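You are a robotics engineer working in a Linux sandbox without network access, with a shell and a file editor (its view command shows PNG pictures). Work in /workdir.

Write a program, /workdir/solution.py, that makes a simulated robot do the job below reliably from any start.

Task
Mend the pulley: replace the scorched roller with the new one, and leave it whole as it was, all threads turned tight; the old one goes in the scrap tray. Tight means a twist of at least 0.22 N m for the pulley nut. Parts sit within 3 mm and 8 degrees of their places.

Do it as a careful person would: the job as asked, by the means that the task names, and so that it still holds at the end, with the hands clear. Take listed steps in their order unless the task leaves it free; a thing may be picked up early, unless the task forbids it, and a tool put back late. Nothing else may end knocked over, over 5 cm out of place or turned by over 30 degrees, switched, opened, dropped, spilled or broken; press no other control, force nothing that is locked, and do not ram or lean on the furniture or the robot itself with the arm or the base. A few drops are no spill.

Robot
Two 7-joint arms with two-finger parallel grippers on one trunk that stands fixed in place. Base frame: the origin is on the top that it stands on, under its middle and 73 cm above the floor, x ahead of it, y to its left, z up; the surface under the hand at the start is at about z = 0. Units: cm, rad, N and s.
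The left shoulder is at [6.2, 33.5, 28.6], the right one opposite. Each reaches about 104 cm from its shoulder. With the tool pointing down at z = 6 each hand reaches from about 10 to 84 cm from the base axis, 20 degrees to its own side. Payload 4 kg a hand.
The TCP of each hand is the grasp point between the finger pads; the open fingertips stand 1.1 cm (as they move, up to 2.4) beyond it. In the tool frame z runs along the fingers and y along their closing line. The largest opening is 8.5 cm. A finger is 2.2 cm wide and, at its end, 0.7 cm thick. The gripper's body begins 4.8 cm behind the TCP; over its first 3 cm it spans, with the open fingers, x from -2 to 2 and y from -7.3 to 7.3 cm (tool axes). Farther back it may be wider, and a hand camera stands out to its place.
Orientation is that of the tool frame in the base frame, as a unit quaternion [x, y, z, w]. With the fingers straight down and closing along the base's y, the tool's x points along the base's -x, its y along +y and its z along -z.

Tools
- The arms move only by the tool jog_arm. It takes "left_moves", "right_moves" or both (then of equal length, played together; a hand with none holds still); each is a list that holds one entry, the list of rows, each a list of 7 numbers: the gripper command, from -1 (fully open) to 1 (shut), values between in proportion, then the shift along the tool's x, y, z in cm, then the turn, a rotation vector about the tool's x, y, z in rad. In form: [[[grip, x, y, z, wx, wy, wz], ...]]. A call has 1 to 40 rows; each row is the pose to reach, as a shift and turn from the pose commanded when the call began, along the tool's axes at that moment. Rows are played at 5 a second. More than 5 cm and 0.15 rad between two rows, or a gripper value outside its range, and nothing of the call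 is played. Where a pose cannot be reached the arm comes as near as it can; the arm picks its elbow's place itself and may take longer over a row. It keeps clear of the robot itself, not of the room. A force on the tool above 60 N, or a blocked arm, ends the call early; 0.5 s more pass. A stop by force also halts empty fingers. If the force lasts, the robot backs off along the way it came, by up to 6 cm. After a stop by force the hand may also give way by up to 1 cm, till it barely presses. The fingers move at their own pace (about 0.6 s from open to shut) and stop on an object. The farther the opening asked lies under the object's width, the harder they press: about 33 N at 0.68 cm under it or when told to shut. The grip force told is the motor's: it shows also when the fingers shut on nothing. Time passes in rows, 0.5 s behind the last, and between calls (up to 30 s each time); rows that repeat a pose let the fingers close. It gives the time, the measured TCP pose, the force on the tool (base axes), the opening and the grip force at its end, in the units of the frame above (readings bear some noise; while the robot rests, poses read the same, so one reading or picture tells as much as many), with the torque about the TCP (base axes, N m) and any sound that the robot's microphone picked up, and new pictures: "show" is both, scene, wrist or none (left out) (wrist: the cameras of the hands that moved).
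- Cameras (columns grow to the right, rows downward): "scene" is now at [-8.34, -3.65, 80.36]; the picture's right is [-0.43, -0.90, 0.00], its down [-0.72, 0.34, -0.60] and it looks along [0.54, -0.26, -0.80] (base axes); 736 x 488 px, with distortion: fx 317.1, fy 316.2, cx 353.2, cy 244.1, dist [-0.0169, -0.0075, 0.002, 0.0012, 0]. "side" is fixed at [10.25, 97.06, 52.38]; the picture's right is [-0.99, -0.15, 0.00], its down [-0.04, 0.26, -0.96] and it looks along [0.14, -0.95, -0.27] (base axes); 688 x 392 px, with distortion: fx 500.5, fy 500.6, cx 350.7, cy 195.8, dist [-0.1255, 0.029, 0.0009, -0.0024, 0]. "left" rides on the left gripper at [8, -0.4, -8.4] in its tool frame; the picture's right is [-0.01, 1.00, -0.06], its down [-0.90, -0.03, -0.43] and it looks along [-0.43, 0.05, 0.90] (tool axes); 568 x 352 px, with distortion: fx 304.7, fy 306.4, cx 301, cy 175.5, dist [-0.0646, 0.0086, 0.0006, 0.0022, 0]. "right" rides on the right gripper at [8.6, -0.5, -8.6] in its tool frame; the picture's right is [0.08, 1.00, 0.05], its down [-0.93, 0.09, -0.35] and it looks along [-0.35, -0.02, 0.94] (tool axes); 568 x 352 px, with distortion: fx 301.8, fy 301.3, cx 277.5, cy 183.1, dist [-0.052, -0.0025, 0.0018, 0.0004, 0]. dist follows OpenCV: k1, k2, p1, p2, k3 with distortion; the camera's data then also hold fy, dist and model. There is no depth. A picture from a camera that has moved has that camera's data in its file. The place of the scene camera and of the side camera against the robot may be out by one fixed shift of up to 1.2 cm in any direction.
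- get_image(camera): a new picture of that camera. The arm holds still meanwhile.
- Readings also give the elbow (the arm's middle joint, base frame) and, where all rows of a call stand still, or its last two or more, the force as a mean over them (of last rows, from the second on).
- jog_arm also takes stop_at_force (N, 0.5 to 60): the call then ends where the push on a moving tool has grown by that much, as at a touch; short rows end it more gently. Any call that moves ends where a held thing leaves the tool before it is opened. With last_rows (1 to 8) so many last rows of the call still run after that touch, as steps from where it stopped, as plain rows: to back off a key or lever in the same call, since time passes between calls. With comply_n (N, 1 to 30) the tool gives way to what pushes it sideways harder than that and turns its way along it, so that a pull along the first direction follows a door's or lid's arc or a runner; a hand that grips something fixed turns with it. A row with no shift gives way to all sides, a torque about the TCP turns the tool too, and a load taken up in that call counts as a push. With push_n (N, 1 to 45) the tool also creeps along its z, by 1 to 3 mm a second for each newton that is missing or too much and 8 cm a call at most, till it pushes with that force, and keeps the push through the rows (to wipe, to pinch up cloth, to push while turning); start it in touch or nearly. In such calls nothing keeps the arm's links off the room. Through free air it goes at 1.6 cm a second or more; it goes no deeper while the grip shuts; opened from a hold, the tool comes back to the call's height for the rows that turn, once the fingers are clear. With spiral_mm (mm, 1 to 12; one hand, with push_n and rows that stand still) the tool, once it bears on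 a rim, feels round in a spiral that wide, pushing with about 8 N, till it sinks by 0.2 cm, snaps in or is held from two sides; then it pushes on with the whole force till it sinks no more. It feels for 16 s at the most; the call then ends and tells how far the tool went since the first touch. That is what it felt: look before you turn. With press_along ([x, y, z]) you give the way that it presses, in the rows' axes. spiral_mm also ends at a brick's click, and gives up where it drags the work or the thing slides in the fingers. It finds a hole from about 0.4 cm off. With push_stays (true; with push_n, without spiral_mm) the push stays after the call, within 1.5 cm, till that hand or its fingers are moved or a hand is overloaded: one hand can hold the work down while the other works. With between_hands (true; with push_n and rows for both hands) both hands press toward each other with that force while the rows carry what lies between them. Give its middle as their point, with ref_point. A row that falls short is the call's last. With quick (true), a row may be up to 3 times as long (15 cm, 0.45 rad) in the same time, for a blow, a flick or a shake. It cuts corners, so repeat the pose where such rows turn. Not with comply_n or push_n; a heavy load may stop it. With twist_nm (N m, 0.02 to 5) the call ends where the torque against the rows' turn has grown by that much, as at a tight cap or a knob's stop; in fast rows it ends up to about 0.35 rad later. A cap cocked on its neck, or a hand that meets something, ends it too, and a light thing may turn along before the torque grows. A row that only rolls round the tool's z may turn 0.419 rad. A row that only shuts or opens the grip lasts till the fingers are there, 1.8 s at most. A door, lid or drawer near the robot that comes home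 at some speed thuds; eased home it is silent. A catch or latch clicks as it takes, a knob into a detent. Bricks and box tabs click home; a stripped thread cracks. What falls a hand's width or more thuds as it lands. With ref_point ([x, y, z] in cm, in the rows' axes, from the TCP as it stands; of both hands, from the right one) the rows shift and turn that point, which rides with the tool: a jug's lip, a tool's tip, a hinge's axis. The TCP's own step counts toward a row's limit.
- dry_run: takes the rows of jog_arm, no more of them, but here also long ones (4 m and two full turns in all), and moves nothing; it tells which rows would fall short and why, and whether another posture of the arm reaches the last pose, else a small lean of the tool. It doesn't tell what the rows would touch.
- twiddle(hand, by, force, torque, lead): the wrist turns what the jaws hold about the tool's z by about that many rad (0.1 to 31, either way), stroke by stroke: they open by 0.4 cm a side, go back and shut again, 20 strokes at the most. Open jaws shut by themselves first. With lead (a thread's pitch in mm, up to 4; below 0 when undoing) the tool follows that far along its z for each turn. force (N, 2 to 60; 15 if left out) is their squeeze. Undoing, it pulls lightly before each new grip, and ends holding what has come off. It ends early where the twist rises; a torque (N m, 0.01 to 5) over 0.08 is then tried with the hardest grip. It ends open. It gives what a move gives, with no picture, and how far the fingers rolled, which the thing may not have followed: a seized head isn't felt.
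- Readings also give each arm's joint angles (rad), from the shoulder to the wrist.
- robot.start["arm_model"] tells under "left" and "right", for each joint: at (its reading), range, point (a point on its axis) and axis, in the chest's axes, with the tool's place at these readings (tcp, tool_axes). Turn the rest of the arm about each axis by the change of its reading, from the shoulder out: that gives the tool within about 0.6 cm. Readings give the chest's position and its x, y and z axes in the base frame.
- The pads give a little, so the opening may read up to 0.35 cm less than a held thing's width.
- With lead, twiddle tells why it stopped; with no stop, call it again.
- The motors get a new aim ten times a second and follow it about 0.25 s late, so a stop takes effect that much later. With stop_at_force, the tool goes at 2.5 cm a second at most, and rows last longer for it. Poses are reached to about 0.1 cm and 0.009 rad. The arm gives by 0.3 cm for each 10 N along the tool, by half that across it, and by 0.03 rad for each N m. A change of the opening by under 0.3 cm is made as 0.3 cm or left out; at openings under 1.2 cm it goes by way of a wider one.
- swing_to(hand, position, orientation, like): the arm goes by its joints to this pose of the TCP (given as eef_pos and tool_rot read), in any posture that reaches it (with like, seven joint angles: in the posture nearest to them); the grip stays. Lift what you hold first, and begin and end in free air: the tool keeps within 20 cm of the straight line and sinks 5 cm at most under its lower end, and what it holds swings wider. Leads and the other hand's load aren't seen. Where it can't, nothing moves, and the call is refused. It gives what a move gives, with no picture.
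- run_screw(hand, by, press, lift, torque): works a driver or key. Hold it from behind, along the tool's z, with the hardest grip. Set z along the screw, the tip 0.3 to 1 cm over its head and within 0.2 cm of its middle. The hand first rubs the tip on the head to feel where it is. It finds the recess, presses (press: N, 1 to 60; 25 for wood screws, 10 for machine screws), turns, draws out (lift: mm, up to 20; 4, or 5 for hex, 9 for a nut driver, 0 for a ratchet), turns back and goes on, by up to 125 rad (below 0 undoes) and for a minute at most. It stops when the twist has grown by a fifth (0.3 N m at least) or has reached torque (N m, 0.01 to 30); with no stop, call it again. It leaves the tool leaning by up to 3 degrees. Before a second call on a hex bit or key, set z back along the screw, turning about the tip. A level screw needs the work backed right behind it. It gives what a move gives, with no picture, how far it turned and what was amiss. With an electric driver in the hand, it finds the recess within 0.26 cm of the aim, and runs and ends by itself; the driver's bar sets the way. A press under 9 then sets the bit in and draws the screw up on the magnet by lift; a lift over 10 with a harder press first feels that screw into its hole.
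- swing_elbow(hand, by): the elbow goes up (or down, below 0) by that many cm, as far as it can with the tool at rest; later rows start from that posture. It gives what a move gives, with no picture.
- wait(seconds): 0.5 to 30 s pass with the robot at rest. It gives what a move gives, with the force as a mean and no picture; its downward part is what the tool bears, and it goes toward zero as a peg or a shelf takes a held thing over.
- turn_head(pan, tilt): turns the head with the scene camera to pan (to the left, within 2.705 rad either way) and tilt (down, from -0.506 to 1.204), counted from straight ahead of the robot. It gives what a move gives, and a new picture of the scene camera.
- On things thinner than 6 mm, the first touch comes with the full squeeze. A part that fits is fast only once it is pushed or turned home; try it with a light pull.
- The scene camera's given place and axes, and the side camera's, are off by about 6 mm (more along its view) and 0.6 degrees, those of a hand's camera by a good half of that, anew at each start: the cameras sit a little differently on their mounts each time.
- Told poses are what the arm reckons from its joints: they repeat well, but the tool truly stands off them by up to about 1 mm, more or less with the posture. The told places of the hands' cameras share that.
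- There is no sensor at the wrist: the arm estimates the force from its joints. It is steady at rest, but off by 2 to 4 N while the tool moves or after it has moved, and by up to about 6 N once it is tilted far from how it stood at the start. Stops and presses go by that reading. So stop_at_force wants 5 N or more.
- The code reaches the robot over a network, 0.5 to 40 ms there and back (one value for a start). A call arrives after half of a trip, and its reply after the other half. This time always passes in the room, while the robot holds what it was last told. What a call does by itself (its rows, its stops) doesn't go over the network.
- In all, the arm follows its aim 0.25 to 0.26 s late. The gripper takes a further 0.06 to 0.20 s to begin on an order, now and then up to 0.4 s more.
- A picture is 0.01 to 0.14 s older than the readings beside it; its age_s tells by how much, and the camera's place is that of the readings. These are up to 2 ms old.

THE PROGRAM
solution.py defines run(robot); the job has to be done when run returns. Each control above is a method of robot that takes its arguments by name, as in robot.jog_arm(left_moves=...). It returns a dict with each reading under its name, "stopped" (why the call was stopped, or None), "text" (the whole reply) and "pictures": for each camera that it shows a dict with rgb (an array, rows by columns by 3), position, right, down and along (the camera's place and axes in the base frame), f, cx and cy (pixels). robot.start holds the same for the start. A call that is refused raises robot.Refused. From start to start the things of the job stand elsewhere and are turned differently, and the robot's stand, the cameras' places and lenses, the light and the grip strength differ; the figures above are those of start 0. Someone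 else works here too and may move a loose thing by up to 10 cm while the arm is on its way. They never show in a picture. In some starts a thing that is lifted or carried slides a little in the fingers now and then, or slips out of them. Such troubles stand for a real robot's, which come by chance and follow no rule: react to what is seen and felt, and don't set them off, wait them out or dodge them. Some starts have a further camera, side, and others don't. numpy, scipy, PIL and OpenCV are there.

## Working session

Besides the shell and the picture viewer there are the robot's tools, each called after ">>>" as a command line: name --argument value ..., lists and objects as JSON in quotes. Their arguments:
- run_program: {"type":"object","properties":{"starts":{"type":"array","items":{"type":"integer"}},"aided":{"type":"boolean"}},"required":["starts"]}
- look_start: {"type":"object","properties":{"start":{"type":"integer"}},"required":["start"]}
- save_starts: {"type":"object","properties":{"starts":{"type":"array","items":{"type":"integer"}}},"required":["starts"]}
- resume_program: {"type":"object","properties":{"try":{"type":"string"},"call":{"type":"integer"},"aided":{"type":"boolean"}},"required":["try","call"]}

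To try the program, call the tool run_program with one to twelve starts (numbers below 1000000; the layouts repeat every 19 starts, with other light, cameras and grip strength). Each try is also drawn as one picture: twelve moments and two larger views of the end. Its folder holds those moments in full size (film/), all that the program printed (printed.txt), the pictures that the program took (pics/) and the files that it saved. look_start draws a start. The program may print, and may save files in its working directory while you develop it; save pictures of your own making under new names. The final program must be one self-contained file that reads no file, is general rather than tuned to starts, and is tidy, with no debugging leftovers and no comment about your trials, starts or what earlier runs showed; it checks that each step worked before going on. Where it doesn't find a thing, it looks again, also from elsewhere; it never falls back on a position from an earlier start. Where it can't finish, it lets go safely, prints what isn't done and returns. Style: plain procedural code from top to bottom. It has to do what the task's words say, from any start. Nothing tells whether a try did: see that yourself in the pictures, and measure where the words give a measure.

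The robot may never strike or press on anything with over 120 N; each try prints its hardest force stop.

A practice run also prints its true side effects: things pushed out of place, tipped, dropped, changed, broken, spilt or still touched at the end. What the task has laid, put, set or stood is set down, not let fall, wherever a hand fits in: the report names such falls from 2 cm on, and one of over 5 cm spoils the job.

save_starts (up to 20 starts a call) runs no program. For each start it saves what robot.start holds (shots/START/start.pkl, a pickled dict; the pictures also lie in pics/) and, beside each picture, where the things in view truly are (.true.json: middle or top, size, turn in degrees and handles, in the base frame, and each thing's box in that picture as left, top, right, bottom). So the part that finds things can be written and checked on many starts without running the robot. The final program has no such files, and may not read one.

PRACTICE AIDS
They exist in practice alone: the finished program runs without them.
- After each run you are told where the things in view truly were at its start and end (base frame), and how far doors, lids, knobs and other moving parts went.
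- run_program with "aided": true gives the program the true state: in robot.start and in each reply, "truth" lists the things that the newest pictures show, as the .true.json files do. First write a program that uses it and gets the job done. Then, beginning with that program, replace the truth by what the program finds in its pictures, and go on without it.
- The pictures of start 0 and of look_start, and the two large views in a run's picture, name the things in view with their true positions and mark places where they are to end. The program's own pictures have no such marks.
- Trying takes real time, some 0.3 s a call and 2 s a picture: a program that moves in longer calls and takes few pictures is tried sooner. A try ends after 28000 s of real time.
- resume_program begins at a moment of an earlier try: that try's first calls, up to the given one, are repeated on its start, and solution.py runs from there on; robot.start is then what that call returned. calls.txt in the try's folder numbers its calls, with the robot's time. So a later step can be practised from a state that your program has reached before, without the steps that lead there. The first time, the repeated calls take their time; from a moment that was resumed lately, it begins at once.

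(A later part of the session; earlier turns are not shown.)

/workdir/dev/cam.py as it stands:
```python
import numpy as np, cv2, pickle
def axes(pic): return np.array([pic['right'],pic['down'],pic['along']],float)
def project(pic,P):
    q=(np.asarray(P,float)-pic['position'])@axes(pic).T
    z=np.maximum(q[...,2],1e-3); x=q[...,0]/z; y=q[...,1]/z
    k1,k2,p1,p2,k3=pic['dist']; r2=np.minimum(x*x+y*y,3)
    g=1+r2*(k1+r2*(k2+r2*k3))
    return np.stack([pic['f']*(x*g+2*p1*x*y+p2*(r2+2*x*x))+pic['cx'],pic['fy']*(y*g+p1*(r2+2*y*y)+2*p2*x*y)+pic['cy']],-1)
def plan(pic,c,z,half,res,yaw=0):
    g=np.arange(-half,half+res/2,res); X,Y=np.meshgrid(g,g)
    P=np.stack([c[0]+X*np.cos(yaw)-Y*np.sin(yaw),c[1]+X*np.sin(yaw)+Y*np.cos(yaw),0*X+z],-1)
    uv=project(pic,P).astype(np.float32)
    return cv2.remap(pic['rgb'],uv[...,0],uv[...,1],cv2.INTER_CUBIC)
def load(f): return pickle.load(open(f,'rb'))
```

```bash
cd /workdir; R=runs/010_start0; cat $R/printed.txt | sed 's/ q \[[^]]*\]//; s/stopped in row//' | cut -c1-150; tail -1 $R/calls.txt
```

```text
spiral   396.5 [27.75 -5.    9.02] 79.0 err [ 0.06  0.15 -5.68] [-0.   0.3] F [0.6, -0.3, 1.5] Tz 0.28 w 3.51 33  5 (left hand): it sank and bears aga
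    >> the left tool went since the first touch: [0.06, 0.16, 0.0]
      TRUE ramp plate [27.6, -5.1, 8.9] -101.0 0 [8.0, 9.7]
path     397.6 [27.73 -5.    9.01] 79.0 err [-0.02  0.    0.41] [-0.   0.3] F [0.2, 0.1, 1.3] Tz 0.14 w 3.51 33  1 (left hand): the force on the tool 
      TRUE ramp plate [27.6, -5.1, 8.9] -101.0 0 [8.0, 9.7]
grip4.6  398.7 [27.73 -5.01  9.02] 79.0 err [-0.02 -0.01  0.01] [-0.   0.3] F [0.4, 0.7, 3.8] Tz 0.14 w 4.56 0 
      TRUE ramp plate [27.6, -5.1, 8.9] -101.0 0 [8.0, 9.7]
      TRUE sliding sheave [27.7, -5.2, 7.5] -101.0 0 [1.2, 13.7]
path     401.9 [37.02  3.9   2.29] 19.0 err [ 0.02 -0.1  -0.11] [0.  0.4] F [0.2, -0.3, 1.9] Tz 0.08 w 3.48 0 
path     402.6 [36.99  3.91  1.26] 19.0 err [-0.01 -0.09 -0.14] [0.  0.3] F [0.7, -0.7, 2.8] Tz 0.14 w 3.48 0 
grip0.0  403.6 [36.99  3.92  1.26] 19.0 err [-0.01 -0.08 -0.14] [0.  0.3] F [0.6, -0.4, 3.2] Tz 0.12 w 2.43 33 
path     406.6 [27.64 -5.14 14.96] 78.8 err [-0.05  0.01 -0.04] [-0.2  0.6] F [0.5, 0.7, 0.9] Tz 0.11 w 2.43 33 
      TRUE bronze spacer [27.6, -5.1, 15.4] -41.0 0 [14.9, 16.0]
off0.30  407.4 [27.59 -5.39 14.06] 78.7 err [-0.04  0.06  0.  ] [-0.3  0.4] F [-0.9, 1.4, 2.8] Tz 0.18 w 2.43 33 
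path     408.7 [27.66 -5.49 13.75] 78.7 err [ 0.03 -0.04  0.39] [-0.3  0.5] F [-1.7, 2.5, 10.5] Tz 0.22 w 2.43 32 
      TRUE bronze spacer [27.7, -5.5, 14.2] -41.0 1 [13.7, 14.8]
path     409.5 [27.62 -5.45 14.06] 78.8 err [-0.01 -0.    0.  ] [-0.2  0.7] F [-0.8, 0.6, 0.2] Tz 0.08 w 2.43 33 
off0.20  410.2 [27.66 -5.33 14.02] 78.8 err [ 0.01  0.01 -0.04] [-0.2  0.6] F [-0.7, 0.9, 0.0] Tz 0.14 w 2.43 33 
path     411.6 [27.74 -5.31 13.58] 78.8 err [0.09 0.03 0.22] [-0.2  0.3] F [-1.6, 3.8, 7.1] Tz 0.1 w 2.43 32 
      TRUE bronze spacer [27.7, -5.3, 14.1] -41.0 1 [13.5, 14.6]
path     412.4 [27.66 -5.38 14.02] 78.8 err [ 0.01 -0.03 -0.04] [-0.2  0.7] F [0.1, 1.5, 0.9] Tz 0.01 w 2.43 33 
off0.14  413.1 [27.68 -5.23 14.02] 78.8 err [ 0.01  0.05 -0.04] [-0.2  0.6] F [0.2, 1.3, 0.9] Tz 0.04 w 2.43 33 
path     414.4 [27.7  -5.28 13.34] 78.8 err [ 0.03  0.   -0.02] [-0.2  0.6] F [0.5, 0.9, 2.0] Tz 0.16 w 2.43 33 
      TRUE bronze spacer [27.7, -5.3, 13.8] -41.0 1 [13.3, 14.3]
path     415.2 [27.72 -5.26 14.08] 78.8 err [0.06 0.03 0.02] [-0.2  0.7] F [0.7, -0.5, 0.2] Tz 0.1 w 2.43 33 
off0.08  415.9 [27.75 -5.19 14.01] 78.8 err [ 0.07  0.04 -0.05] [-0.2  0.6] F [0.7, -0.5, -0.2] Tz 0.12 w 2.43 33 
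path     417.3 [27.7  -5.19 13.35] 78.8 err [ 0.02  0.04 -0.01] [-0.2  0.6] F [1.0, -0.8, 1.6] Tz 0.15 w 2.43 32 
      TRUE bronze spacer [27.7, -5.2, 13.8] -41.0 1 [13.3, 14.4]
path     418.0 [27.69 -5.17 14.09] 78.8 err [0.02 0.06 0.03] [-0.2  0.7] F [0.8, -0.4, 0.7] Tz 0.05 w 2.43 33 
off0.00  418.8 [27.7  -5.18 14.06] 78.8 err [ 0.01 -0.03  0.  ] [-0.2  0.6] F [0.8, -0.4, 0.6] Tz 0.04 w 2.43 32 
path     420.1 [27.7  -5.15 13.36] 78.7 err [0.01 0.   0.  ] [-0.3  0.7] F [0.2, 0.1, 2.4] Tz 0.23 w 2.43 32 
path     421.4 [27.68 -5.15  9.73] 78.8 err [-0.01 -0.    0.05] [-0.2  0.6] F [-1.1, 0.2, 5.3] Tz 0.23 w 2.43 33 
grip3.5  422.4 [27.65 -5.12  9.61] 78.8 err [-0.04  0.03 -0.07] [-0.2  0.5] F [-0.4, 0.2, 4.6] Tz 0.26 w 3.51 0 
      TRUE bronze spacer [27.7, -5.1, 10.2] -41.0 0 [9.7, 10.7]
path     425.6 [31.96  5.96  2.29] 18.8 err [-0.04  0.01 -0.11] [-0.2  0.5] F [-0.3, 0.5, 3.4] Tz 0.06 w 4.24 0 
path     426.3 [32.    5.91  1.26] 18.9 err [ 0.   -0.04 -0.14] [-0.1  0.5] F [0.4, -0.5, 4.1] Tz 0.08 w 4.24 0 
grip0.0  427.9 [32.    5.9   1.29] 18.9 err [ 0.   -0.05 -0.11] [-0.1  0.5] F [0.5, -0.6, 4.0] Tz 0.09 w 3.19 33 
path     431.1 [27.68 -5.11 14.97] 78.8 err [-0.01  0.04 -0.03] [-0.2  0.7] F [0.8, 0.2, 0.8] Tz 0.16 w 3.19 32 
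      TRUE starter dog [27.7, -5.1, 15.4] -41.0 0 [14.9, 15.8]
off0.00  431.8 [27.67 -5.12 14.11] 78.7 err [-0.02  0.03  0.02] [-0.3  0.7] F [-0.3, 0.0, 2.1] Tz 0.17 w 3.19 33 
path     433.2 [27.68 -5.16 13.35] 78.7 err [-0.01 -0.01 -0.04] [-0.3  0.7] F [0.0, -0.2, 1.6] Tz 0.16 w 3.19 32 
path     434.3 [27.74 -5.2  10.79] 78.7 err [ 0.05 -0.05  0.05] [-0.3  0.7] F [0.8, -1.4, 2.5] Tz 0.12 w 3.19 33 
grip4.2  435.4 [27.71 -5.17 10.71] 79.0 err [ 0.02 -0.02 -0.03] [-0.   0.5] F [0.0, -1.8, 2.5] Tz 0.13 w 4.2 0 
      TRUE starter dog [27.7, -5.1, 11.2] -40.0 0 [10.7, 11.6]
path     438.4 [27.18  6.16  2.33] 19.1 err [-0.02 -0.04  0.03] [0.1 0.3] F [1.9, 2.9, 7.1] Tz 0.29 w 3.8 0 
path     439.1 [27.26  6.    2.16] 18.8 err [ 0.06 -0.2   0.86] [-0.2  0.3] F [-1.4, 6.4, 26.8] Tz 0.29 w 3.84 0 
grip0.0  440.1 [27.27  6.06  1.78] 18.8 err [ 0.07 -0.14  0.48] [-0.2  0.5] F [0.2, 0.4, 2.7] Tz 0.11 w 0.61 0  1 (left hand): the force on the tool p
    >> stops so far: 1, the hardest at 60 N
path     443.0 [27.69 -4.85 15.26] 78.7 err [-0.    0.3   0.26] [-0.3  1.7] F [-0.7, 1.4, 2.1] Tz 0.13 w 0.0 27 
    >> stops so far: 1, the hardest at 60 N
      TRUE thrust washer [27.2, 6.2, 1.5] -99.0 0 [1.2, 1.7]
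off0.00  443.8 [27.67 -4.91 14.84] 78.6 err [-0.02  0.24  0.26] [-0.4  1.8] F [0.7, 0.9, 2.2] Tz 0.19 w 0.0 26 
    >> stops so far: 1, the hardest at 60 N
path     445.1 [27.73 -4.93 14.17] 78.6 err [0.04 0.22 0.29] [-0.4  1.8] F [1.4, 0.2, 2.8] Tz 0.17 w 0.0 27 
    >> stops so far: 1, the hardest at 60 N
path     446.1 [27.79 -4.96 13.71] 78.6 err [0.1  0.19 1.55] [-0.4  2. ] F [-0.3, 6.3, 26.9] Tz 0.18 w 0.0 27 
    >> stops so far: 1, the hardest at 60 N
grip3.8  447.6 [27.78 -4.97 13.7 ] 78.6 err [0.09 0.18 1.54] [-0.4  2. ] F [1.4, 0.5, 2.8] Tz 0.16 w 3.8 0 
    >> stops so far: 1, the hardest at 60 N
      TRUE thrust washer [27.2, 6.2, 1.5] -99.0 0 [1.2, 1.7]
path     450.6 [22.05  4.95  2.56] 18.8 err [ 0.05 -0.05 -0.04] [-0.2  0.9] F [0.6, -0.6, 1.6] Tz 0.21 w 3.4 0 
    >> stops so far: 1, the hardest at 60 N
path     451.4 [22.1   4.73  2.05] 18.8 err [ 0.1  -0.27  0.45] [-0.2  0.5] F [-1.3, 0.8, 14.8] Tz 0.15 w 3.44 1 
    >> stops so far: 1, the hardest at 60 N
grip0.0  452.6 [22.24  4.37  2.19] 18.8 err [ 0.24 -0.63  0.59] [-0.2  0.4] F [0.6, -3.1, 16.2] Tz 0.07 w 1.99 32 
    >> stops so far: 1, the hardest at 60 N
path     453.3 [22.01  5.1   8.16] 18.8 err [-5.68 10.25 -6.84] [-60.2   0.4] F [0.4, 1.6, 1.9] Tz 0.13 w 0.0 27  2 (left hand): the held thing left t
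    >> stops so far: 1, the hardest at 60 N
      TRUE pulley nut [22.5, 4.3, 1.8] 75.0 0 [1.2, 2.5]
off0.30  454.3 [21.61  5.22 15.08] 18.8 err [-6.02 10.66  0.09] [-60.2   0.4] F [-0.4, -0.6, 3.6] Tz 0.12 w 0.0 27 
    >> stops so far: 1, the hardest at 60 N
path     455.6 [21.65  5.24 14.26] 18.8 err [-5.99 10.68 -0.03] [-60.2   0.6] F [0.4, 0.2, 3.5] Tz 0.21 w 0.0 26 
    >> stops so far: 1, the hardest at 60 N
      TRUE pulley nut [22.5, 4.3, 1.8] 75.0 0 [1.2, 2.5]
path     456.4 [21.64  5.24 15.03] 18.8 err [-5.99 10.69  0.04] [-60.2   0.5] F [0.0, 0.1, 2.6] Tz 0.05 w 0.0 26 
    >> stops so far: 1, the hardest at 60 N
off0.20  457.1 [21.8   5.3  15.02] 18.8 err [-5.85 10.64  0.03] [-60.2   0.6] F [-0.3, -0.1, 2.7] Tz 0.17 w 0.0 27 
    >> stops so far: 1, the hardest at 60 N
path     458.5 [21.78  5.33 14.29] 18.7 err [-5.87 10.68 -0.  ] [-60.3   0.6] F [0.6, -0.6, 2.8] Tz 0.18 w 0.0 26 
    >> stops so far: 1, the hardest at 60 N
      TRUE pulley nut [22.5, 4.3, 1.8] 75.0 0 [1.2, 2.5]
path     459.3 [21.78  5.31 15.01] 18.8 err [-5.87 10.66  0.02] [-60.2   0.5] F [1.1, -0.9, 1.7] Tz 0.05 w 0.0 26 
    >> stops so far: 1, the hardest at 60 N
off0.14  460.0 [21.78  5.33 14.98] 18.6 err [-5.880e+00  1.062e+01 -1.000e-02] [-60.4   0.5] F [1.2, -0.8, 1.7] Tz 0.05 w 0.0 26 
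    >> stops so far: 1, the hardest at 60 N
path     461.3 [21.83  5.3  14.28] 18.7 err [-5.840e+00  1.059e+01 -1.000e-02] [-60.3   0.6] F [1.3, -0.8, 1.8] Tz 0.11 w 0.0 26 
    >> stops so far: 1, the hardest at 60 N
      TRUE pulley nut [22.5, 4.3, 1.8] 75.0 0 [1.2, 2.5]
path     462.1 [21.82  5.32 15.04] 18.8 err [-5.84 10.61  0.05] [-60.2   0.5] F [0.6, -1.1, 1.4] Tz -0.01 w 0.0 26 
    >> stops so far: 1, the hardest at 60 N
off0.08  463.0 [21.89  5.24 15.01] 18.8 err [-5.78 10.47  0.02] [-60.2   0.5] F [0.4, -1.4, 1.4] Tz -0.04 w 0.0 27 
    >> stops so far: 1, the hardest at 60 N
path     464.3 [21.89  5.32 14.25] 18.7 err [-5.79 10.55 -0.04] [-60.3   0.6] F [0.6, -0.8, 2.4] Tz 0.11 w 0.0 27 
    >> stops so far: 1, the hardest at 60 N
      TRUE pulley nut [22.5, 4.3, 1.8] 75.0 0 [1.2, 2.5]
path     465.1 [21.9   5.29 15.02] 18.8 err [-5.77 10.52  0.03] [-60.2   0.5] F [-0.3, -0.1, 1.6] Tz 0.01 w 0.0 26 
    >> stops so far: 1, the hardest at 60 N
off0.00  465.8 [22.03  5.38 14.99] 18.8 err [-5.66 10.53 -0.  ] [-60.2   0.6] F [-0.7, -0.7, 1.3] Tz 0.02 w 0.0 27 
    >> stops so far: 1, the hardest at 60 N
path     467.2 [21.95  5.3  14.27] 18.6 err [-5.74 10.45 -0.02] [-60.4   0.5] F [0.5, -0.3, 2.0] Tz 0.23 w 0.0 27 
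    >> stops so far: 1, the hardest at 60 N
path     468.5 [21.98  5.28 13.49] 18.7 err [-5.71 10.43 -0.  ] [-60.3   0.6] F [0.4, -1.3, 1.6] Tz 0.23 w 0.0 27 
    >> stops so far: 1, the hardest at 60 N
      TRUE pulley nut [22.5, 4.3, 1.8] 75.0 0 [1.2, 2.5]
roll     470.4 [22.08  5.25 13.45] -92.1 err [-5.61 10.4   0.06] [-60.4  -2.2] F [-0.2, -0.1, 3.2] Tz 0.18 w 0.0 26 
    >> stops so far: 1, the hardest at 60 N
      TRUE pulley nut [22.5, 4.3, 1.8] 75.0 0 [1.2, 2.5]
grip2.9  471.6 [21.96  5.3  13.4 ] -92.1 err [-5.730e+00  1.045e+01  1.000e-02] [-60.4  -2.1] F [-0.3, -0.5, 2.1] Tz 0.19 w 2.89 0 
    >> stops so far: 1, the hardest at 60 N
roll     475.8 [21.94  5.27 13.43] -151.6 err [-5.75 10.42  0.04] [-59.9  -0.6] F [0.7, -0.2, 2.5] Tz 0.21 w 2.89 0 
    >> stops so far: 1, the hardest at 60 N
grip0.0  476.9 [21.95  5.3  13.4 ] -151.8 err [-5.740e+00  1.045e+01  1.000e-02] [-60.   -0.6] F [0.6, -0.2, 2.4] Tz 0.1 w 0.0 27 
    >> stops so far: 1, the hardest at 60 N
roll     481.3 [21.97  5.26 13.31] -92.2 err [-5.72 10.41  0.05] [-60.5  -2. ] F [0.6, 0.3, 1.9] Tz 0.14 w 0.0 26 
    >> stops so far: 1, the hardest at 60 N
      TRUE starter dog [27.7, -5.3, 11.2] -40.0 0 [10.7, 11.6]
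      TRUE pulley nut [22.5, 4.3, 1.8] 75.0 0 [1.2, 2.5]
      TRUE sliding sheave [27.7, -5.2, 7.5] -101.0 0 [1.2, 13.7]
grip2.9  482.5 [21.97  5.27 13.3 ] -92.2 err [-5.72 10.42  0.04] [-60.5  -1.9] F [0.5, 0.5, 1.9] Tz 0.15 w 2.89 0 
    >> stops so far: 1, the hardest at 60 N
roll     487.0 [21.95  5.3  13.3 ] -151.9 err [-5.74 10.45  0.04] [-60.1  -0.6] F [0.6, 1.7, 2.0] Tz 0.07 w 2.89 0 
    >> stops so far: 1, the hardest at 60 N
grip0.0  488.1 [21.96  5.3  13.29] -151.9 err [-5.73 10.45  0.03] [-60.1  -0.5] F [0.9, 1.6, 2.2] Tz 0.07 w 0.0 27 
    >> stops so far: 1, the hardest at 60 N
roll     492.9 [22.02  5.23 13.12] -92.2 err [-5.670e+00  1.038e+01 -1.000e-02] [-60.5  -2.1] F [0.1, -0.6, 2.9] Tz 0.09 w 0.0 27 
    >> stops so far: 1, the hardest at 60 N
      TRUE starter dog [27.7, -5.3, 11.2] -40.0 0 [10.7, 11.6]
      TRUE pulley nut [22.5, 4.3, 1.8] 75.0 0 [1.2, 2.5]
      TRUE sliding sheave [27.7, -5.2, 7.5] -101.0 0 [1.2, 13.7]
grip2.9  494.0 [21.98  5.25 13.13] -92.1 err [-5.71 10.4  -0.  ] [-60.4  -2. ] F [0.0, -0.2, 2.9] Tz 0.16 w 2.89 0 
    >> stops so far: 1, the hardest at 60 N
roll     498.3 [22.01  5.23 13.13] -151.7 err [-5.68 10.38 -0.  ] [-60.   -0.9] F [1.3, -0.7, 2.4] Tz 0.2 w 2.89 0 
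    >> stops so far: 1, the hardest at 60 N
grip0.0  499.4 [22.01  5.27 13.1 ] -151.9 err [-5.68 10.42 -0.03] [-60.1  -0.9] F [0.8, -0.3, 2.5] Tz 0.23 w 0.0 26 
    >> stops so far: 1, the hardest at 60 N
roll     503.6 [21.97  5.24 13.06] -92.3 err [-5.72 10.39  0.06] [-60.5  -2.3] F [0.3, -0.3, 1.8] Tz 0.25 w 0.0 26 
    >> stops so far: 1, the hardest at 60 N
      TRUE starter dog [27.7, -5.3, 11.2] -40.0 0 [10.7, 11.6]
      TRUE pulley nut [22.5, 4.3, 1.8] 75.0 0 [1.2, 2.5]
      TRUE sliding sheave [27.7, -5.2, 7.5] -101.0 0 [1.2, 13.7]
grip2.9  504.8 [21.97  5.29 13.04] -92.2 err [-5.72 10.44  0.04] [-60.5  -2.1] F [0.3, -0.4, 1.6] Tz 0.31 w 2.89 0 
    >> stops so far: 1, the hardest at 60 N
roll     509.2 [21.98  5.22 13.02] -151.9 err [-5.71 10.37  0.02] [-60.1  -0.6] F [0.1, -0.5, 2.5] Tz 0.16 w 2.89 0 
    >> stops so far: 1, the hardest at 60 N
grip0.0  510.2 [22.01  5.3  13.02] -151.9 err [-5.68 10.45  0.02] [-60.1  -0.6] F [0.3, -0.3, 2.4] Tz 0.2 w 0.0 27 
    >> stops so far: 1, the hardest at 60 N
roll     514.3 [22.    5.19 12.9 ] -92.2 err [-5.69 10.34  0.03] [-60.5  -2.4] F [-0.3, -1.3, 2.8] Tz 0.15 w 0.0 26 
    >> stops so far: 1, the hardest at 60 N
      TRUE starter dog [27.7, -5.3, 11.2] -40.0 0 [10.7, 11.6]
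      TRUE pulley nut [22.5, 4.3, 1.8] 75.0 0 [1.2, 2.5]
      TRUE sliding sheave [27.7, -5.2, 7.5] -101.0 0 [1.2, 13.7]
grip2.9  515.5 [21.98  5.28 12.9 ] -91.9 err [-5.71 10.43  0.03] [-60.2  -2.1] F [-0.3, -1.2, 2.6] Tz 0.07 w 2.89 0 
    >> stops so far: 1, the hardest at 60 N
roll     519.7 [21.93  5.26 12.92] -151.9 err [-5.76 10.41  0.05] [-60.1  -0.9] F [0.8, -0.9, 2.0] Tz 0.2 w 2.89 0 
    >> stops so far: 1, the hardest at 60 N
grip0.0  520.9 [22.01  5.33 12.88] -151.9 err [-5.680e+00  1.048e+01  1.000e-02] [-60.1  -0.5] F [1.0, -1.2, 1.6] Tz 0.07 w 0.0 26 
    >> stops so far: 1, the hardest at 60 N
roll     525.6 [22.    5.27 12.77] -92.2 err [-5.69 10.42  0.03] [-60.5  -2.1] F [1.1, 0.0, 2.9] Tz 0.12 w 0.0 27 
    >> stops so far: 1, the hardest at 60 N
      TRUE starter dog [27.7, -5.3, 11.2] -40.0 0 [10.7, 11.6]
      TRUE pulley nut [22.5, 4.3, 1.8] 75.0 0 [1.2, 2.5]
      TRUE sliding sheave [27.7, -5.2, 7.5] -101.0 0 [1.2, 13.7]
grip2.9  526.8 [21.97  5.28 12.75] -92.1 err [-5.720e+00  1.043e+01  1.000e-02] [-60.4  -1.9] F [0.7, -0.4, 2.8] Tz 0.12 w 2.89 0 
    >> stops so far: 1, the hardest at 60 N
roll     531.2 [21.97  5.21 12.74] -151.9 err [-5.72 10.36 -0.  ] [-60.1  -0.8] F [0.1, -0.7, 2.4] Tz 0.16 w 2.89 0 
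    >> stops so far: 1, the hardest at 60 N
grip0.0  532.3 [21.98  5.24 12.74] -152.0 err [-5.71 10.39 -0.  ] [-60.2  -0.8] F [0.3, -0.6, 2.5] Tz 0.17 w 0.0 26 
    >> stops so far: 1, the hardest at 60 N
roll     536.6 [22.02  5.24 12.61] -92.1 err [-5.67 10.39 -0.  ] [-60.4  -1.9] F [0.7, -1.3, 1.8] Tz 0.18 w 0.0 27 
    >> stops so far: 1, the hardest at 60 N
      TRUE starter dog [27.7, -5.3, 11.2] -40.0 0 [10.7, 11.6]
      TRUE pulley nut [22.5, 4.3, 1.8] 75.0 0 [1.2, 2.5]
      TRUE sliding sheave [27.7, -5.2, 7.5] -101.0 0 [1.2, 13.7]
grip2.9  537.8 [22.01  5.24 12.6 ] -92.1 err [-5.680e+00  1.039e+01 -1.000e-02] [-60.4  -1.9] F [0.6, -1.1, 2.2] Tz 0.19 w 2.89 0 
    >> stops so far: 1, the hardest at 60 N
roll     542.0 [21.99  5.18 12.71] -152.1 err [-5.7  10.33  0.1 ] [-60.3  -0.7] F [-0.6, -0.2, 0.8] Tz 0.19 w 2.89 0 
    >> stops so far: 1, the hardest at 60 N
grip0.0  543.2 [22.01  5.27 12.59] -152.1 err [-5.68 10.42 -0.02] [-60.3  -0.9] F [0.0, -0.4, 1.3] Tz 0.22 w 0.0 27 
    >> stops so far: 1, the hardest at 60 N
roll     547.4 [22.02  5.21 12.55] -92.2 err [-5.67 10.36  0.07] [-60.5  -2.2] F [0.7, 0.3, 2.1] Tz 0.16 w 0.0 26 
    >> stops so far: 1, the hardest at 60 N
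      TRUE starter dog [27.7, -5.3, 11.2] -40.0 0 [10.7, 11.6]
      TRUE pulley nut [22.5, 4.3, 1.8] 75.0 0 [1.2, 2.5]
      TRUE sliding sheave [27.7, -5.2, 7.5] -101.0 0 [1.2, 13.7]
grip2.9  548.5 [22.02  5.25 12.51] -92.2 err [-5.67 10.4   0.03] [-60.5  -2. ] F [0.9, 0.2, 2.4] Tz 0.12 w 2.89 0 
    >> stops so far: 1, the hardest at 60 N
roll     552.7 [22.02  5.19 12.53] -151.9 err [-5.67 10.34  0.05] [-60.1  -0.6] F [-0.2, 0.8, 1.7] Tz 0.02 w 2.89 0 
    >> stops so far: 1, the hardest at 60 N
grip0.0  553.8 [22.02  5.22 12.5 ] -152.0 err [-5.67 10.37  0.02] [-60.2  -0.7] F [-1.1, -0.4, 2.4] Tz 0.17 w 0.0 27 
    >> stops so far: 1, the hardest at 60 N
roll     558.0 [22.02  5.18 12.38] -92.2 err [-5.67 10.33  0.03] [-60.5  -2.1] F [1.2, 0.1, 2.2] Tz 0.16 w 0.0 27 
    >> stops so far: 1, the hardest at 60 N
      TRUE starter dog [27.7, -5.3, 11.2] -40.0 0 [10.7, 11.6]
      TRUE pulley nut [22.5, 4.3, 1.8] 75.0 0 [1.2, 2.5]
      TRUE sliding sheave [27.7, -5.2, 7.5] -101.0 0 [1.2, 13.7]
grip2.9  559.2 [22.01  5.21 12.35] -92.1 err [-5.68 10.36 -0.  ] [-60.4  -1.5] F [1.1, 0.1, 1.6] Tz 0.21 w 2.89 0 
    >> stops so far: 1, the hardest at 60 N
roll     563.5 [22.01  5.19 12.33] -152.0 err [-5.68 10.34 -0.02] [-60.2  -0.9] F [-0.4, -0.8, 1.0] Tz 0.23 w 2.89 0 
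    >> stops so far: 1, the hardest at 60 N
grip0.0  564.6 [22.01  5.2  12.33] -152.1 err [-5.68 10.35 -0.02] [-60.3  -0.9] F [-0.4, -0.6, 0.9] Tz 0.24 w 0.0 27 
    >> stops so far: 1, the hardest at 60 N
roll     568.8 [22.01  5.21 12.23] -92.4 err [-5.680e+00  1.036e+01  1.000e-02] [-60.7  -2.2] F [0.0, -0.3, 0.6] Tz 0.22 w 0.0 26 
    >> stops so far: 1, the hardest at 60 N
      TRUE starter dog [27.7, -5.3, 11.2] -40.0 0 [10.7, 11.6]
      TRUE pulley nut [22.5, 4.3, 1.8] 75.0 0 [1.2, 2.5]
      TRUE sliding sheave [27.7, -5.2, 7.5] -101.0 0 [1.2, 13.7]
wait     569.9 [21.99  5.27 12.21] -92.2 err [-5.700e+00  1.042e+01 -1.000e-02] [-60.5  -1.9] F [0.1, 0.0, 0.1] Tz 0.23 w 0.0 26 
    >> stops so far: 1, the hardest at 60 N
grip2.9  571.0 [21.99  5.27 12.21] -92.2 err [-5.700e+00  1.042e+01 -1.000e-02] [-60.5  -1.9] F [0.2, 0.0, 0.0] Tz 0.22 w 2.89 0 
    >> stops so far: 1, the hardest at 60 N
      TRUE pulley nut [22.5, 4.3, 1.8] 75.0 0 [1.2, 2.5]
      TRUE sliding sheave [27.7, -5.2, 7.5] -101.0 0 [1.2, 13.7]
319 571.0 s get_image
```

>>> save_starts --starts '[39,40,41,42,43,44,45,46,47,48,49,50,51,52,53,54,55,56,57,58]'

```text
shots/39: start.pkl, pics/000_scene.true.json, pics/000_right.true.json, pics/000_left.true.json, pics/000_side.true.json
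shots/40: start.pkl, pics/000_scene.true.json, pics/000_right.true.json, pics/000_left.true.json, pics/000_side.true.json
shots/41: start.pkl, pics/000_scene.true.json, pics/000_right.true.json, pics/000_left.true.json, pics/000_side.true.json
shots/42: start.pkl, pics/000_scene.true.json, pics/000_right.true.json, pics/000_left.true.json, pics/000_side.true.json
shots/43: start.pkl, pics/000_scene.true.json, pics/000_right.true.json, pics/000_left.true.json, pics/000_side.true.json
shots/44: start.pkl, pics/000_scene.true.json, pics/000_right.true.json, pics/000_left.true.json, pics/000_side.true.json
shots/45: start.pkl, pics/000_scene.true.json, pics/000_right.true.json, pics/000_left.true.json, pics/000_side.true.json
shots/46: start.pkl, pics/000_scene.true.json, pics/000_right.true.json, pics/000_left.true.json, pics/000_side.true.json
shots/47: start.pkl, pics/000_scene.true.json, pics/000_right.true.json, pics/000_left.true.json, pics/000_side.true.json
shots/48: start.pkl, pics/000_scene.true.json, pics/000_right.true.json, pics/000_left.true.json, pics/000_side.true.json
shots/49: start.pkl, pics/000_scene.true.json, pics/000_right.true.json, pics/000_left.true.json, pics/000_side.true.json
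shots/50: start.pkl, pics/000_scene.true.json, pics/000_right.true.json, pics/000_left.true.json, pics/000_side.true.json
shots/51: start.pkl, pics/000_scene.true.json, pics/000_right.true.json, pics/000_left.true.json, pics/000_side.true.json
shots/52: start.pkl, pics/000_scene.true.json, pics/000_right.true.json, pics/000_left.true.json, pics/000_side.true.json
shots/53: start.pkl, pics/000_scene.true.json, pics/000_right.true.json, pics/000_left.true.json, pics/000_side.true.json
shots/54: start.pkl, pics/000_scene.true.json, pics/000_right.true.json, pics/000_left.true.json, pics/000_side.true.json
shots/55: start.pkl, pics/000_scene.true.json, pics/000_right.true.json, pics/000_left.true.json, pics/000_side.true.json
shots/56: start.pkl, pics/000_scene.true.json, pics/000_right.true.json, pics/000_left.true.json, pics/000_side.true.json
shots/57: start.pkl, pics/000_scene.true.json, pics/000_right.true.json, pics/000_left.true.json, pics/000_side.true.json
shots/58: start.pkl, pics/000_scene.true.json, pics/000_right.true.json, pics/000_left.true.json, pics/000_side.true.json
```

>>> save_starts --starts '[59,60,61,62,63,64,65,66,67,68,69,70,71,72,73,74,75,76,77,78]'

```text
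shots/59: start.pkl, pics/000_scene.true.json, pics/000_right.true.json, pics/000_left.true.json, pics/000_side.true.json
shots/60: start.pkl, pics/000_scene.true.json, pics/000_right.true.json, pics/000_left.true.json, pics/000_side.true.json
shots/61: start.pkl, pics/000_scene.true.json, pics/000_right.true.json, pics/000_left.true.json, pics/000_side.true.json
shots/62: start.pkl, pics/000_scene.true.json, pics/000_right.true.json, pics/000_left.true.json, pics/000_side.true.json
shots/63: start.pkl, pics/000_scene.true.json, pics/000_right.true.json, pics/000_left.true.json, pics/000_side.true.json
shots/64: start.pkl, pics/000_scene.true.json, pics/000_right.true.json, pics/000_left.true.json, pics/000_side.true.json
shots/65: start.pkl, pics/000_scene.true.json, pics/000_right.true.json, pics/000_left.true.json, pics/000_side.true.json
shots/66: start.pkl, pics/000_scene.true.json, pics/000_right.true.json, pics/000_left.true.json, pics/000_side.true.json
shots/67: start.pkl, pics/000_scene.true.json, pics/000_right.true.json, pics/000_left.true.json, pics/000_side.true.json
shots/68: start.pkl, pics/000_scene.true.json, pics/000_right.true.json, pics/000_left.true.json, pics/000_side.true.json
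shots/69: start.pkl, pics/000_scene.true.json, pics/000_right.true.json, pics/000_left.true.json, pics/000_side.true.json
shots/70: start.pkl, pics/000_scene.true.json, pics/000_right.true.json, pics/000_left.true.json, pics/000_side.true.json
shots/71: start.pkl, pics/000_scene.true.json, pics/000_right.true.json, pics/000_left.true.json, pics/000_side.true.json
shots/72: start.pkl, pics/000_scene.true.json, pics/000_right.true.json, pics/000_left.true.json, pics/000_side.true.json
shots/73: start.pkl, pics/000_scene.true.json, pics/000_right.true.json, pics/000_left.true.json, pics/000_side.true.json
shots/74: start.pkl, pics/000_scene.true.json, pics/000_right.true.json, pics/000_left.true.json, pics/000_side.true.json
shots/75: start.pkl, pics/000_scene.true.json, pics/000_right.true.json, pics/000_left.true.json, pics/000_side.true.json
shots/76: start.pkl, pics/000_scene.true.json, pics/000_right.true.json, pics/000_left.true.json, pics/000_side.true.json
shots/77: start.pkl, pics/000_scene.true.json, pics/000_right.true.json, pics/000_left.true.json, pics/000_side.true.json
shots/78: start.pkl, pics/000_scene.true.json, pics/000_right.true.json, pics/000_left.true.json, pics/000_side.true.json
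```

```bash
cd /workdir
cat > dev/truth.py <<'E'
import json,glob
def truth(s):
    th={}
    for f in sum([glob.glob(f'/workdir/shots/{q}/pics/*.true.json') for q in range(s%19,79,19)],[]):
        for t in json.load(open(f))['things']:
            if 'centre' in t: th[t['name']+('_in' if t['name']=='roller' and t['centre'][2]>4 else '')]=t
    return th
E
cat > t2.py <<'E'
exec(open('dev/cam.py').read());exec(open('dev/truth.py').read())
from collections import defaultdict
D=defaultdict(list);ims=[]
for s in range(79):
    T=truth(s);d=load(f'shots/{s}/start.pkl');p=d['pictures']['scene']
    def col(c,z,half,r0=0,f=None):
        im=plan(p,c,z,half,0.2);g=np.linspace(-half,half,im.shape[0]);r=np.hypot(*np.meshgrid(g,g));v=im[(r<=half)&(r>=r0)]
        if f: v=v[np.argsort(-(v[:,0].astype(int)-v[:,2]))[:f]]
        return cv2.cvtColor(np.median(v,0).astype(np.float32)[None,None]/255,cv2.COLOR_RGB2HSV)[0,0]
    B=T['pulley board'];a=np.radians(B['yaw']);u=np.array([np.cos(a),np.sin(a),0]);v=np.array([-u[1],u[0],0])
    D['gold'].append(col(T['ramp plate']['centre'],T['ramp plate']['centre'][2],4,2.5))
    D['board'].append(col(B['centre']-13*u,1,2));D['tray'].append(col(T['scrap tray']['centre'],1.5,2.5))
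    D['roller'].append(col(T['roller']['centre'],2,2.2,f=25));D['table'].append(col(B['centre']+28*u-5*v,0,2))
    if s%4==0: ims.append(plan(p,B['centre'],1,28,0.16)[:,60:-60])
for k,v in D.items(): print(k,np.percentile(v,[0,5,50,95,100],axis=0).T.round(2).tolist())
print(sum('side' in load(f'shots/{s}/start.pkl')['pictures'] for s in range(79)))
cv2.imwrite('v/a.png',np.vstack([np.hstack(ims[i:i+7]+[ims[0]*0]*(7-len(ims[i:i+7]))) for i in (0,7,14)])[...,::-1])
E
python3 t2.py | python3 -c "
import sys,re
for l in sys.stdin: print(re.sub(r'(\.\d\d)\d+',r'\1',l),end='')"
```

```text
Traceback (most recent call last):
  File "/workdir/t2.py", line 10, in <module>
    B=T['pulley board'];a=np.radians(B['yaw']);u=np.array([np.cos(a),np.sin(a),0]);v=np.array([-u[1],u[0],0])
      ~^^^^^^^^^^^^^^^^
KeyError: 'pulley board'
```

View /workdir/v/a.png

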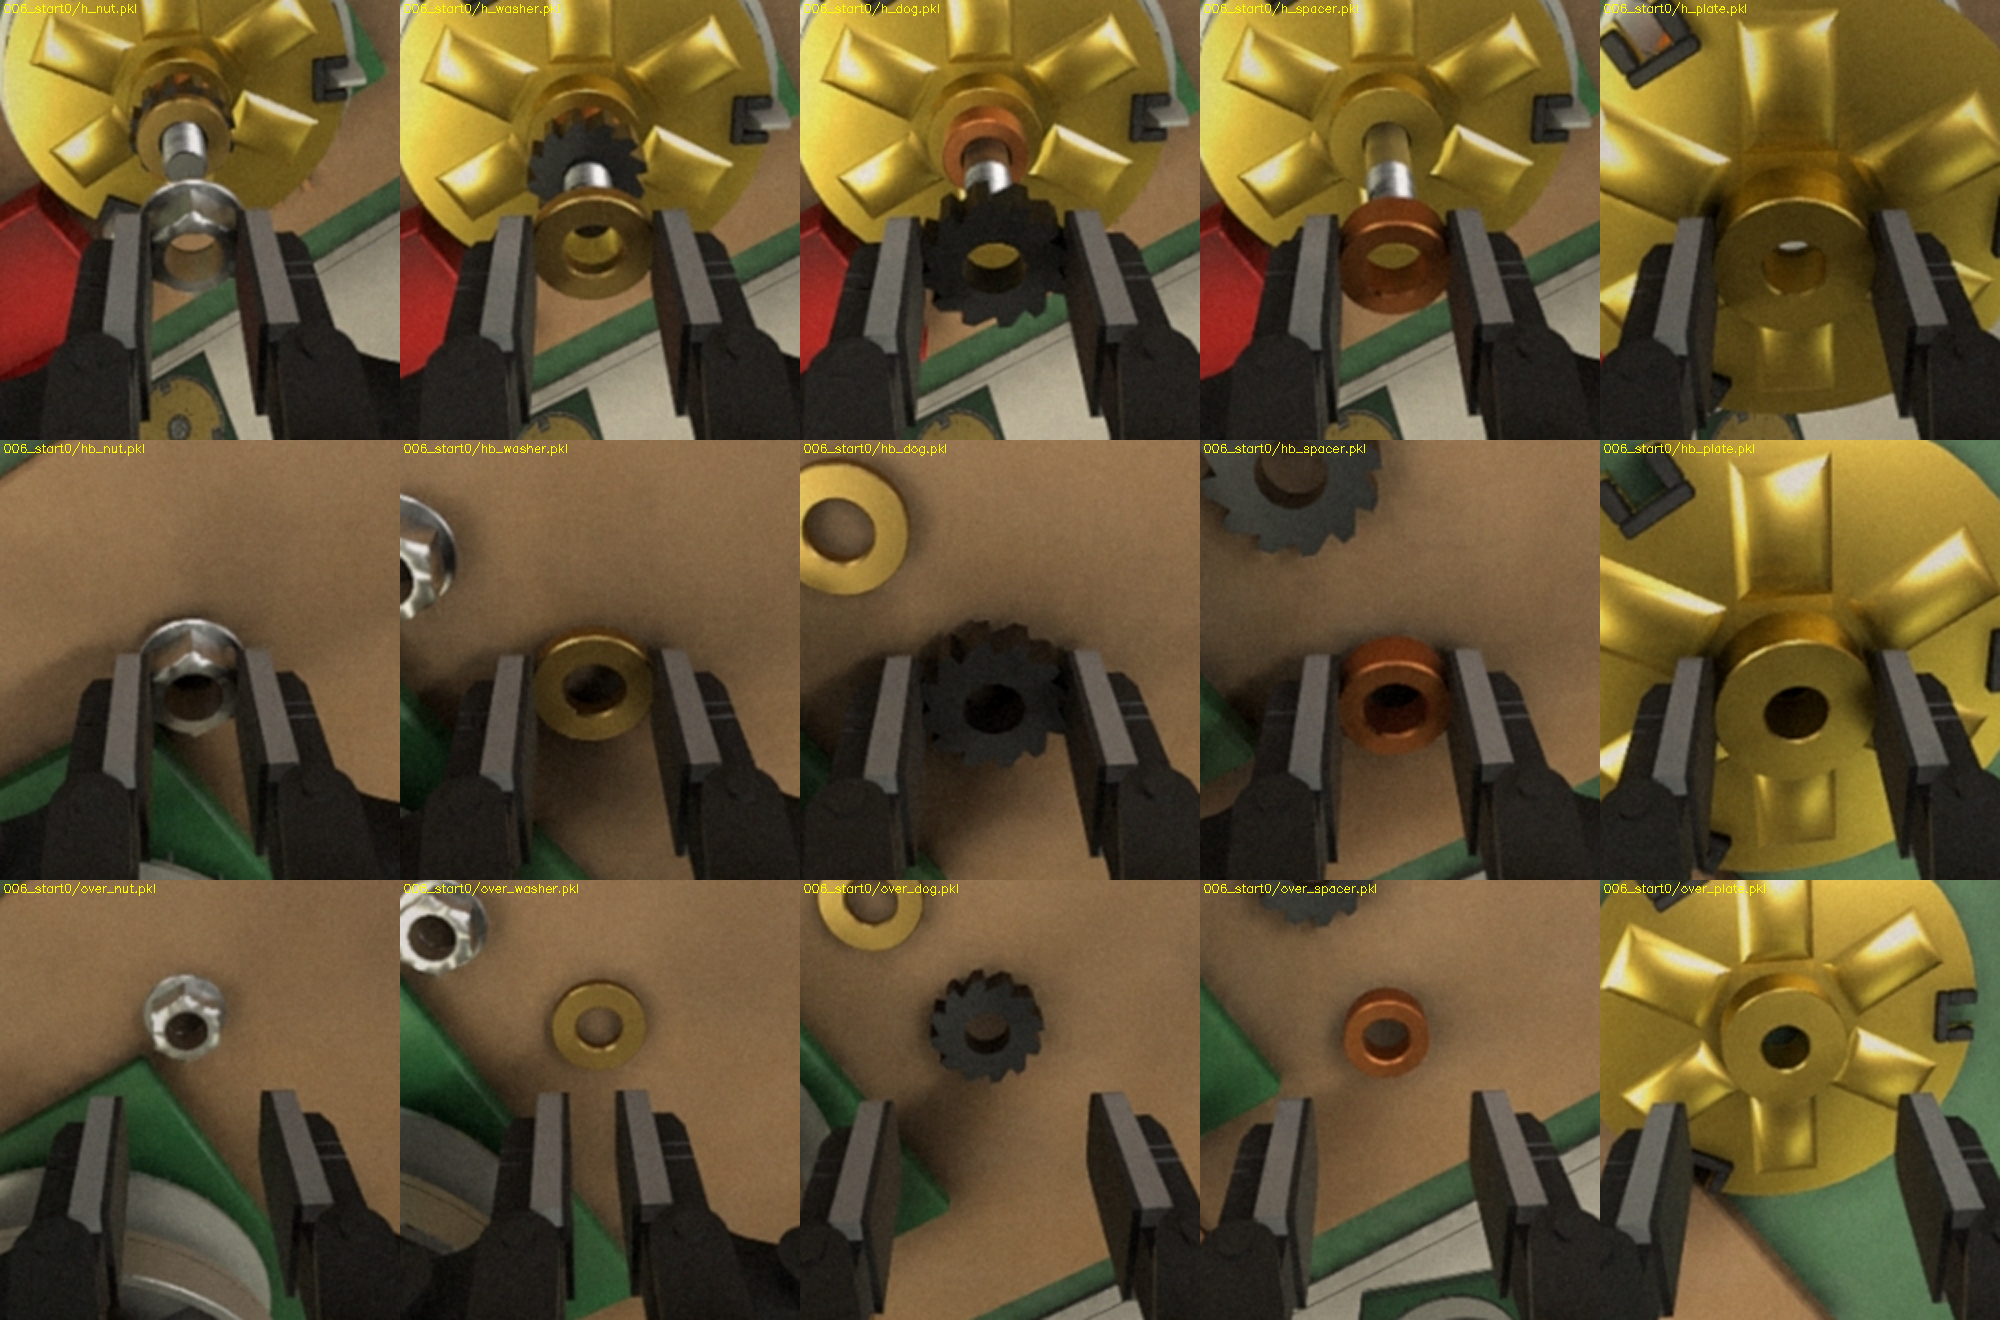

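```bash
cd /workdir; sed -i "s/B=T\['pulley board'\]/B=T.get('pulley board',T['sliding sheave'])/" t2.py; python3 t2.py | python3 -c "
import sys,re
for l in sys.stdin: print(re.sub(r'(\.\d\d)\d+',r'\1',l),end='')"
```

```text
gold [[33.75, 38.81, 45.88, 57.25, 61.54], [0.46, 0.53, 0.62, 0.73, 0.79], [0.43, 0.45, 0.57, 0.71, 0.83]]
board [[26.18, 28.01, 36.23, 46.68, 51.08], [0.27, 0.35, 0.47, 0.56, 0.66], [0.5, 0.54, 0.75, 0.87, 1.0]]
tray [[0.0, 0.86, 10.36, 358.48, 359.49], [0.67, 0.7, 0.78, 0.9, 0.95], [0.53, 0.58, 0.8, 0.97, 1.0]]
roller [[17.25, 20.9, 28.15, 35.29, 358.17], [0.61, 0.63, 0.74, 0.9, 0.94], [0.65, 0.77, 0.95, 1.0, 1.0]]
table [[80.63, 99.71, 123.6, 147.22, 160.59], [0.15, 0.19, 0.27, 0.35, 0.4], [0.26, 0.37, 0.49, 0.61, 0.64]]
79
```

```bash
cd /workdir; cat > t3.py <<'E'
exec(open('dev/cam.py').read());exec(open('dev/truth.py').read())
def ring_mean(im,res,r0,r1):
    n=int(r1/res)+1;g=np.arange(-n,n+1)*res;r=np.hypot(*np.meshgrid(g,g));K=((r>=r0)&(r<=r1)).astype(np.float32)
    return cv2.filter2D(im.astype(np.float32),-1,K/K.sum(),borderType=cv2.BORDER_CONSTANT)
out=[]
for s in range(79):
    T=truth(s);p=load(f'shots/{s}/start.pkl')['pictures']['scene']
    res=0.25;im=plan(p,(40,0),8.0,50,res)
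    h,sat,v=cv2.split(cv2.cvtColor(cv2.GaussianBlur(im.astype(np.float32)/255,(0,0),0.7),cv2.COLOR_RGB2HSV))
    W=(h>18)&(h<72)&(sat>0.24)&(v>0.2); G=(h>25)&(h<72)&(sat>0.4)&(v>0.15)
    lv=np.log(v+0.05);tex=np.abs(lv-cv2.GaussianBlur(lv,(0,0),3))
    sc=ring_mean(G,res,2,4.8)**2*ring_mean(~W,res,6.3,8)*ring_mean(W&(tex<0.04),res,11,15)*np.minimum(ring_mean(tex,res,0,4.8),0.12)/0.12
    i,j=np.unravel_index(sc.argmax(),sc.shape);c=np.array([40-50+j*res,-50+i*res]);m=sc.max()
    cv2.circle(sc,(int(j),int(i)),32,0,-1)
    e=c-T['sliding sheave']['centre'][:2]
    out.append([s,*e,m,sc.max(),sc.max()/m])
out=np.array(out);np.set_printoptions(precision=2,suppress=True)
print(np.percentile(out,[0,5,50,95,100],axis=0));print(out[np.argsort(-out[:,-1])[:4]])
E
python3 t3.py
```

```text
[[ 0.   -4.3  -1.75  0.11  0.    0.03]
 [ 3.9  -3.21 -1.32  0.12  0.03  0.12]
 [39.   -1.5   0.05  0.18  0.06  0.34]
 [74.1   0.16  1.16  0.22  0.09  0.67]
 [78.    0.7   1.85  0.25  0.1   0.75]]
[[45.   -1.5   0.6   0.12  0.09  0.75]
 [42.    0.55 -1.65  0.11  0.08  0.73]
 [19.   -1.2   0.95  0.11  0.08  0.73]
 [ 7.   -1.25  0.1   0.11  0.08  0.7 ]]
```

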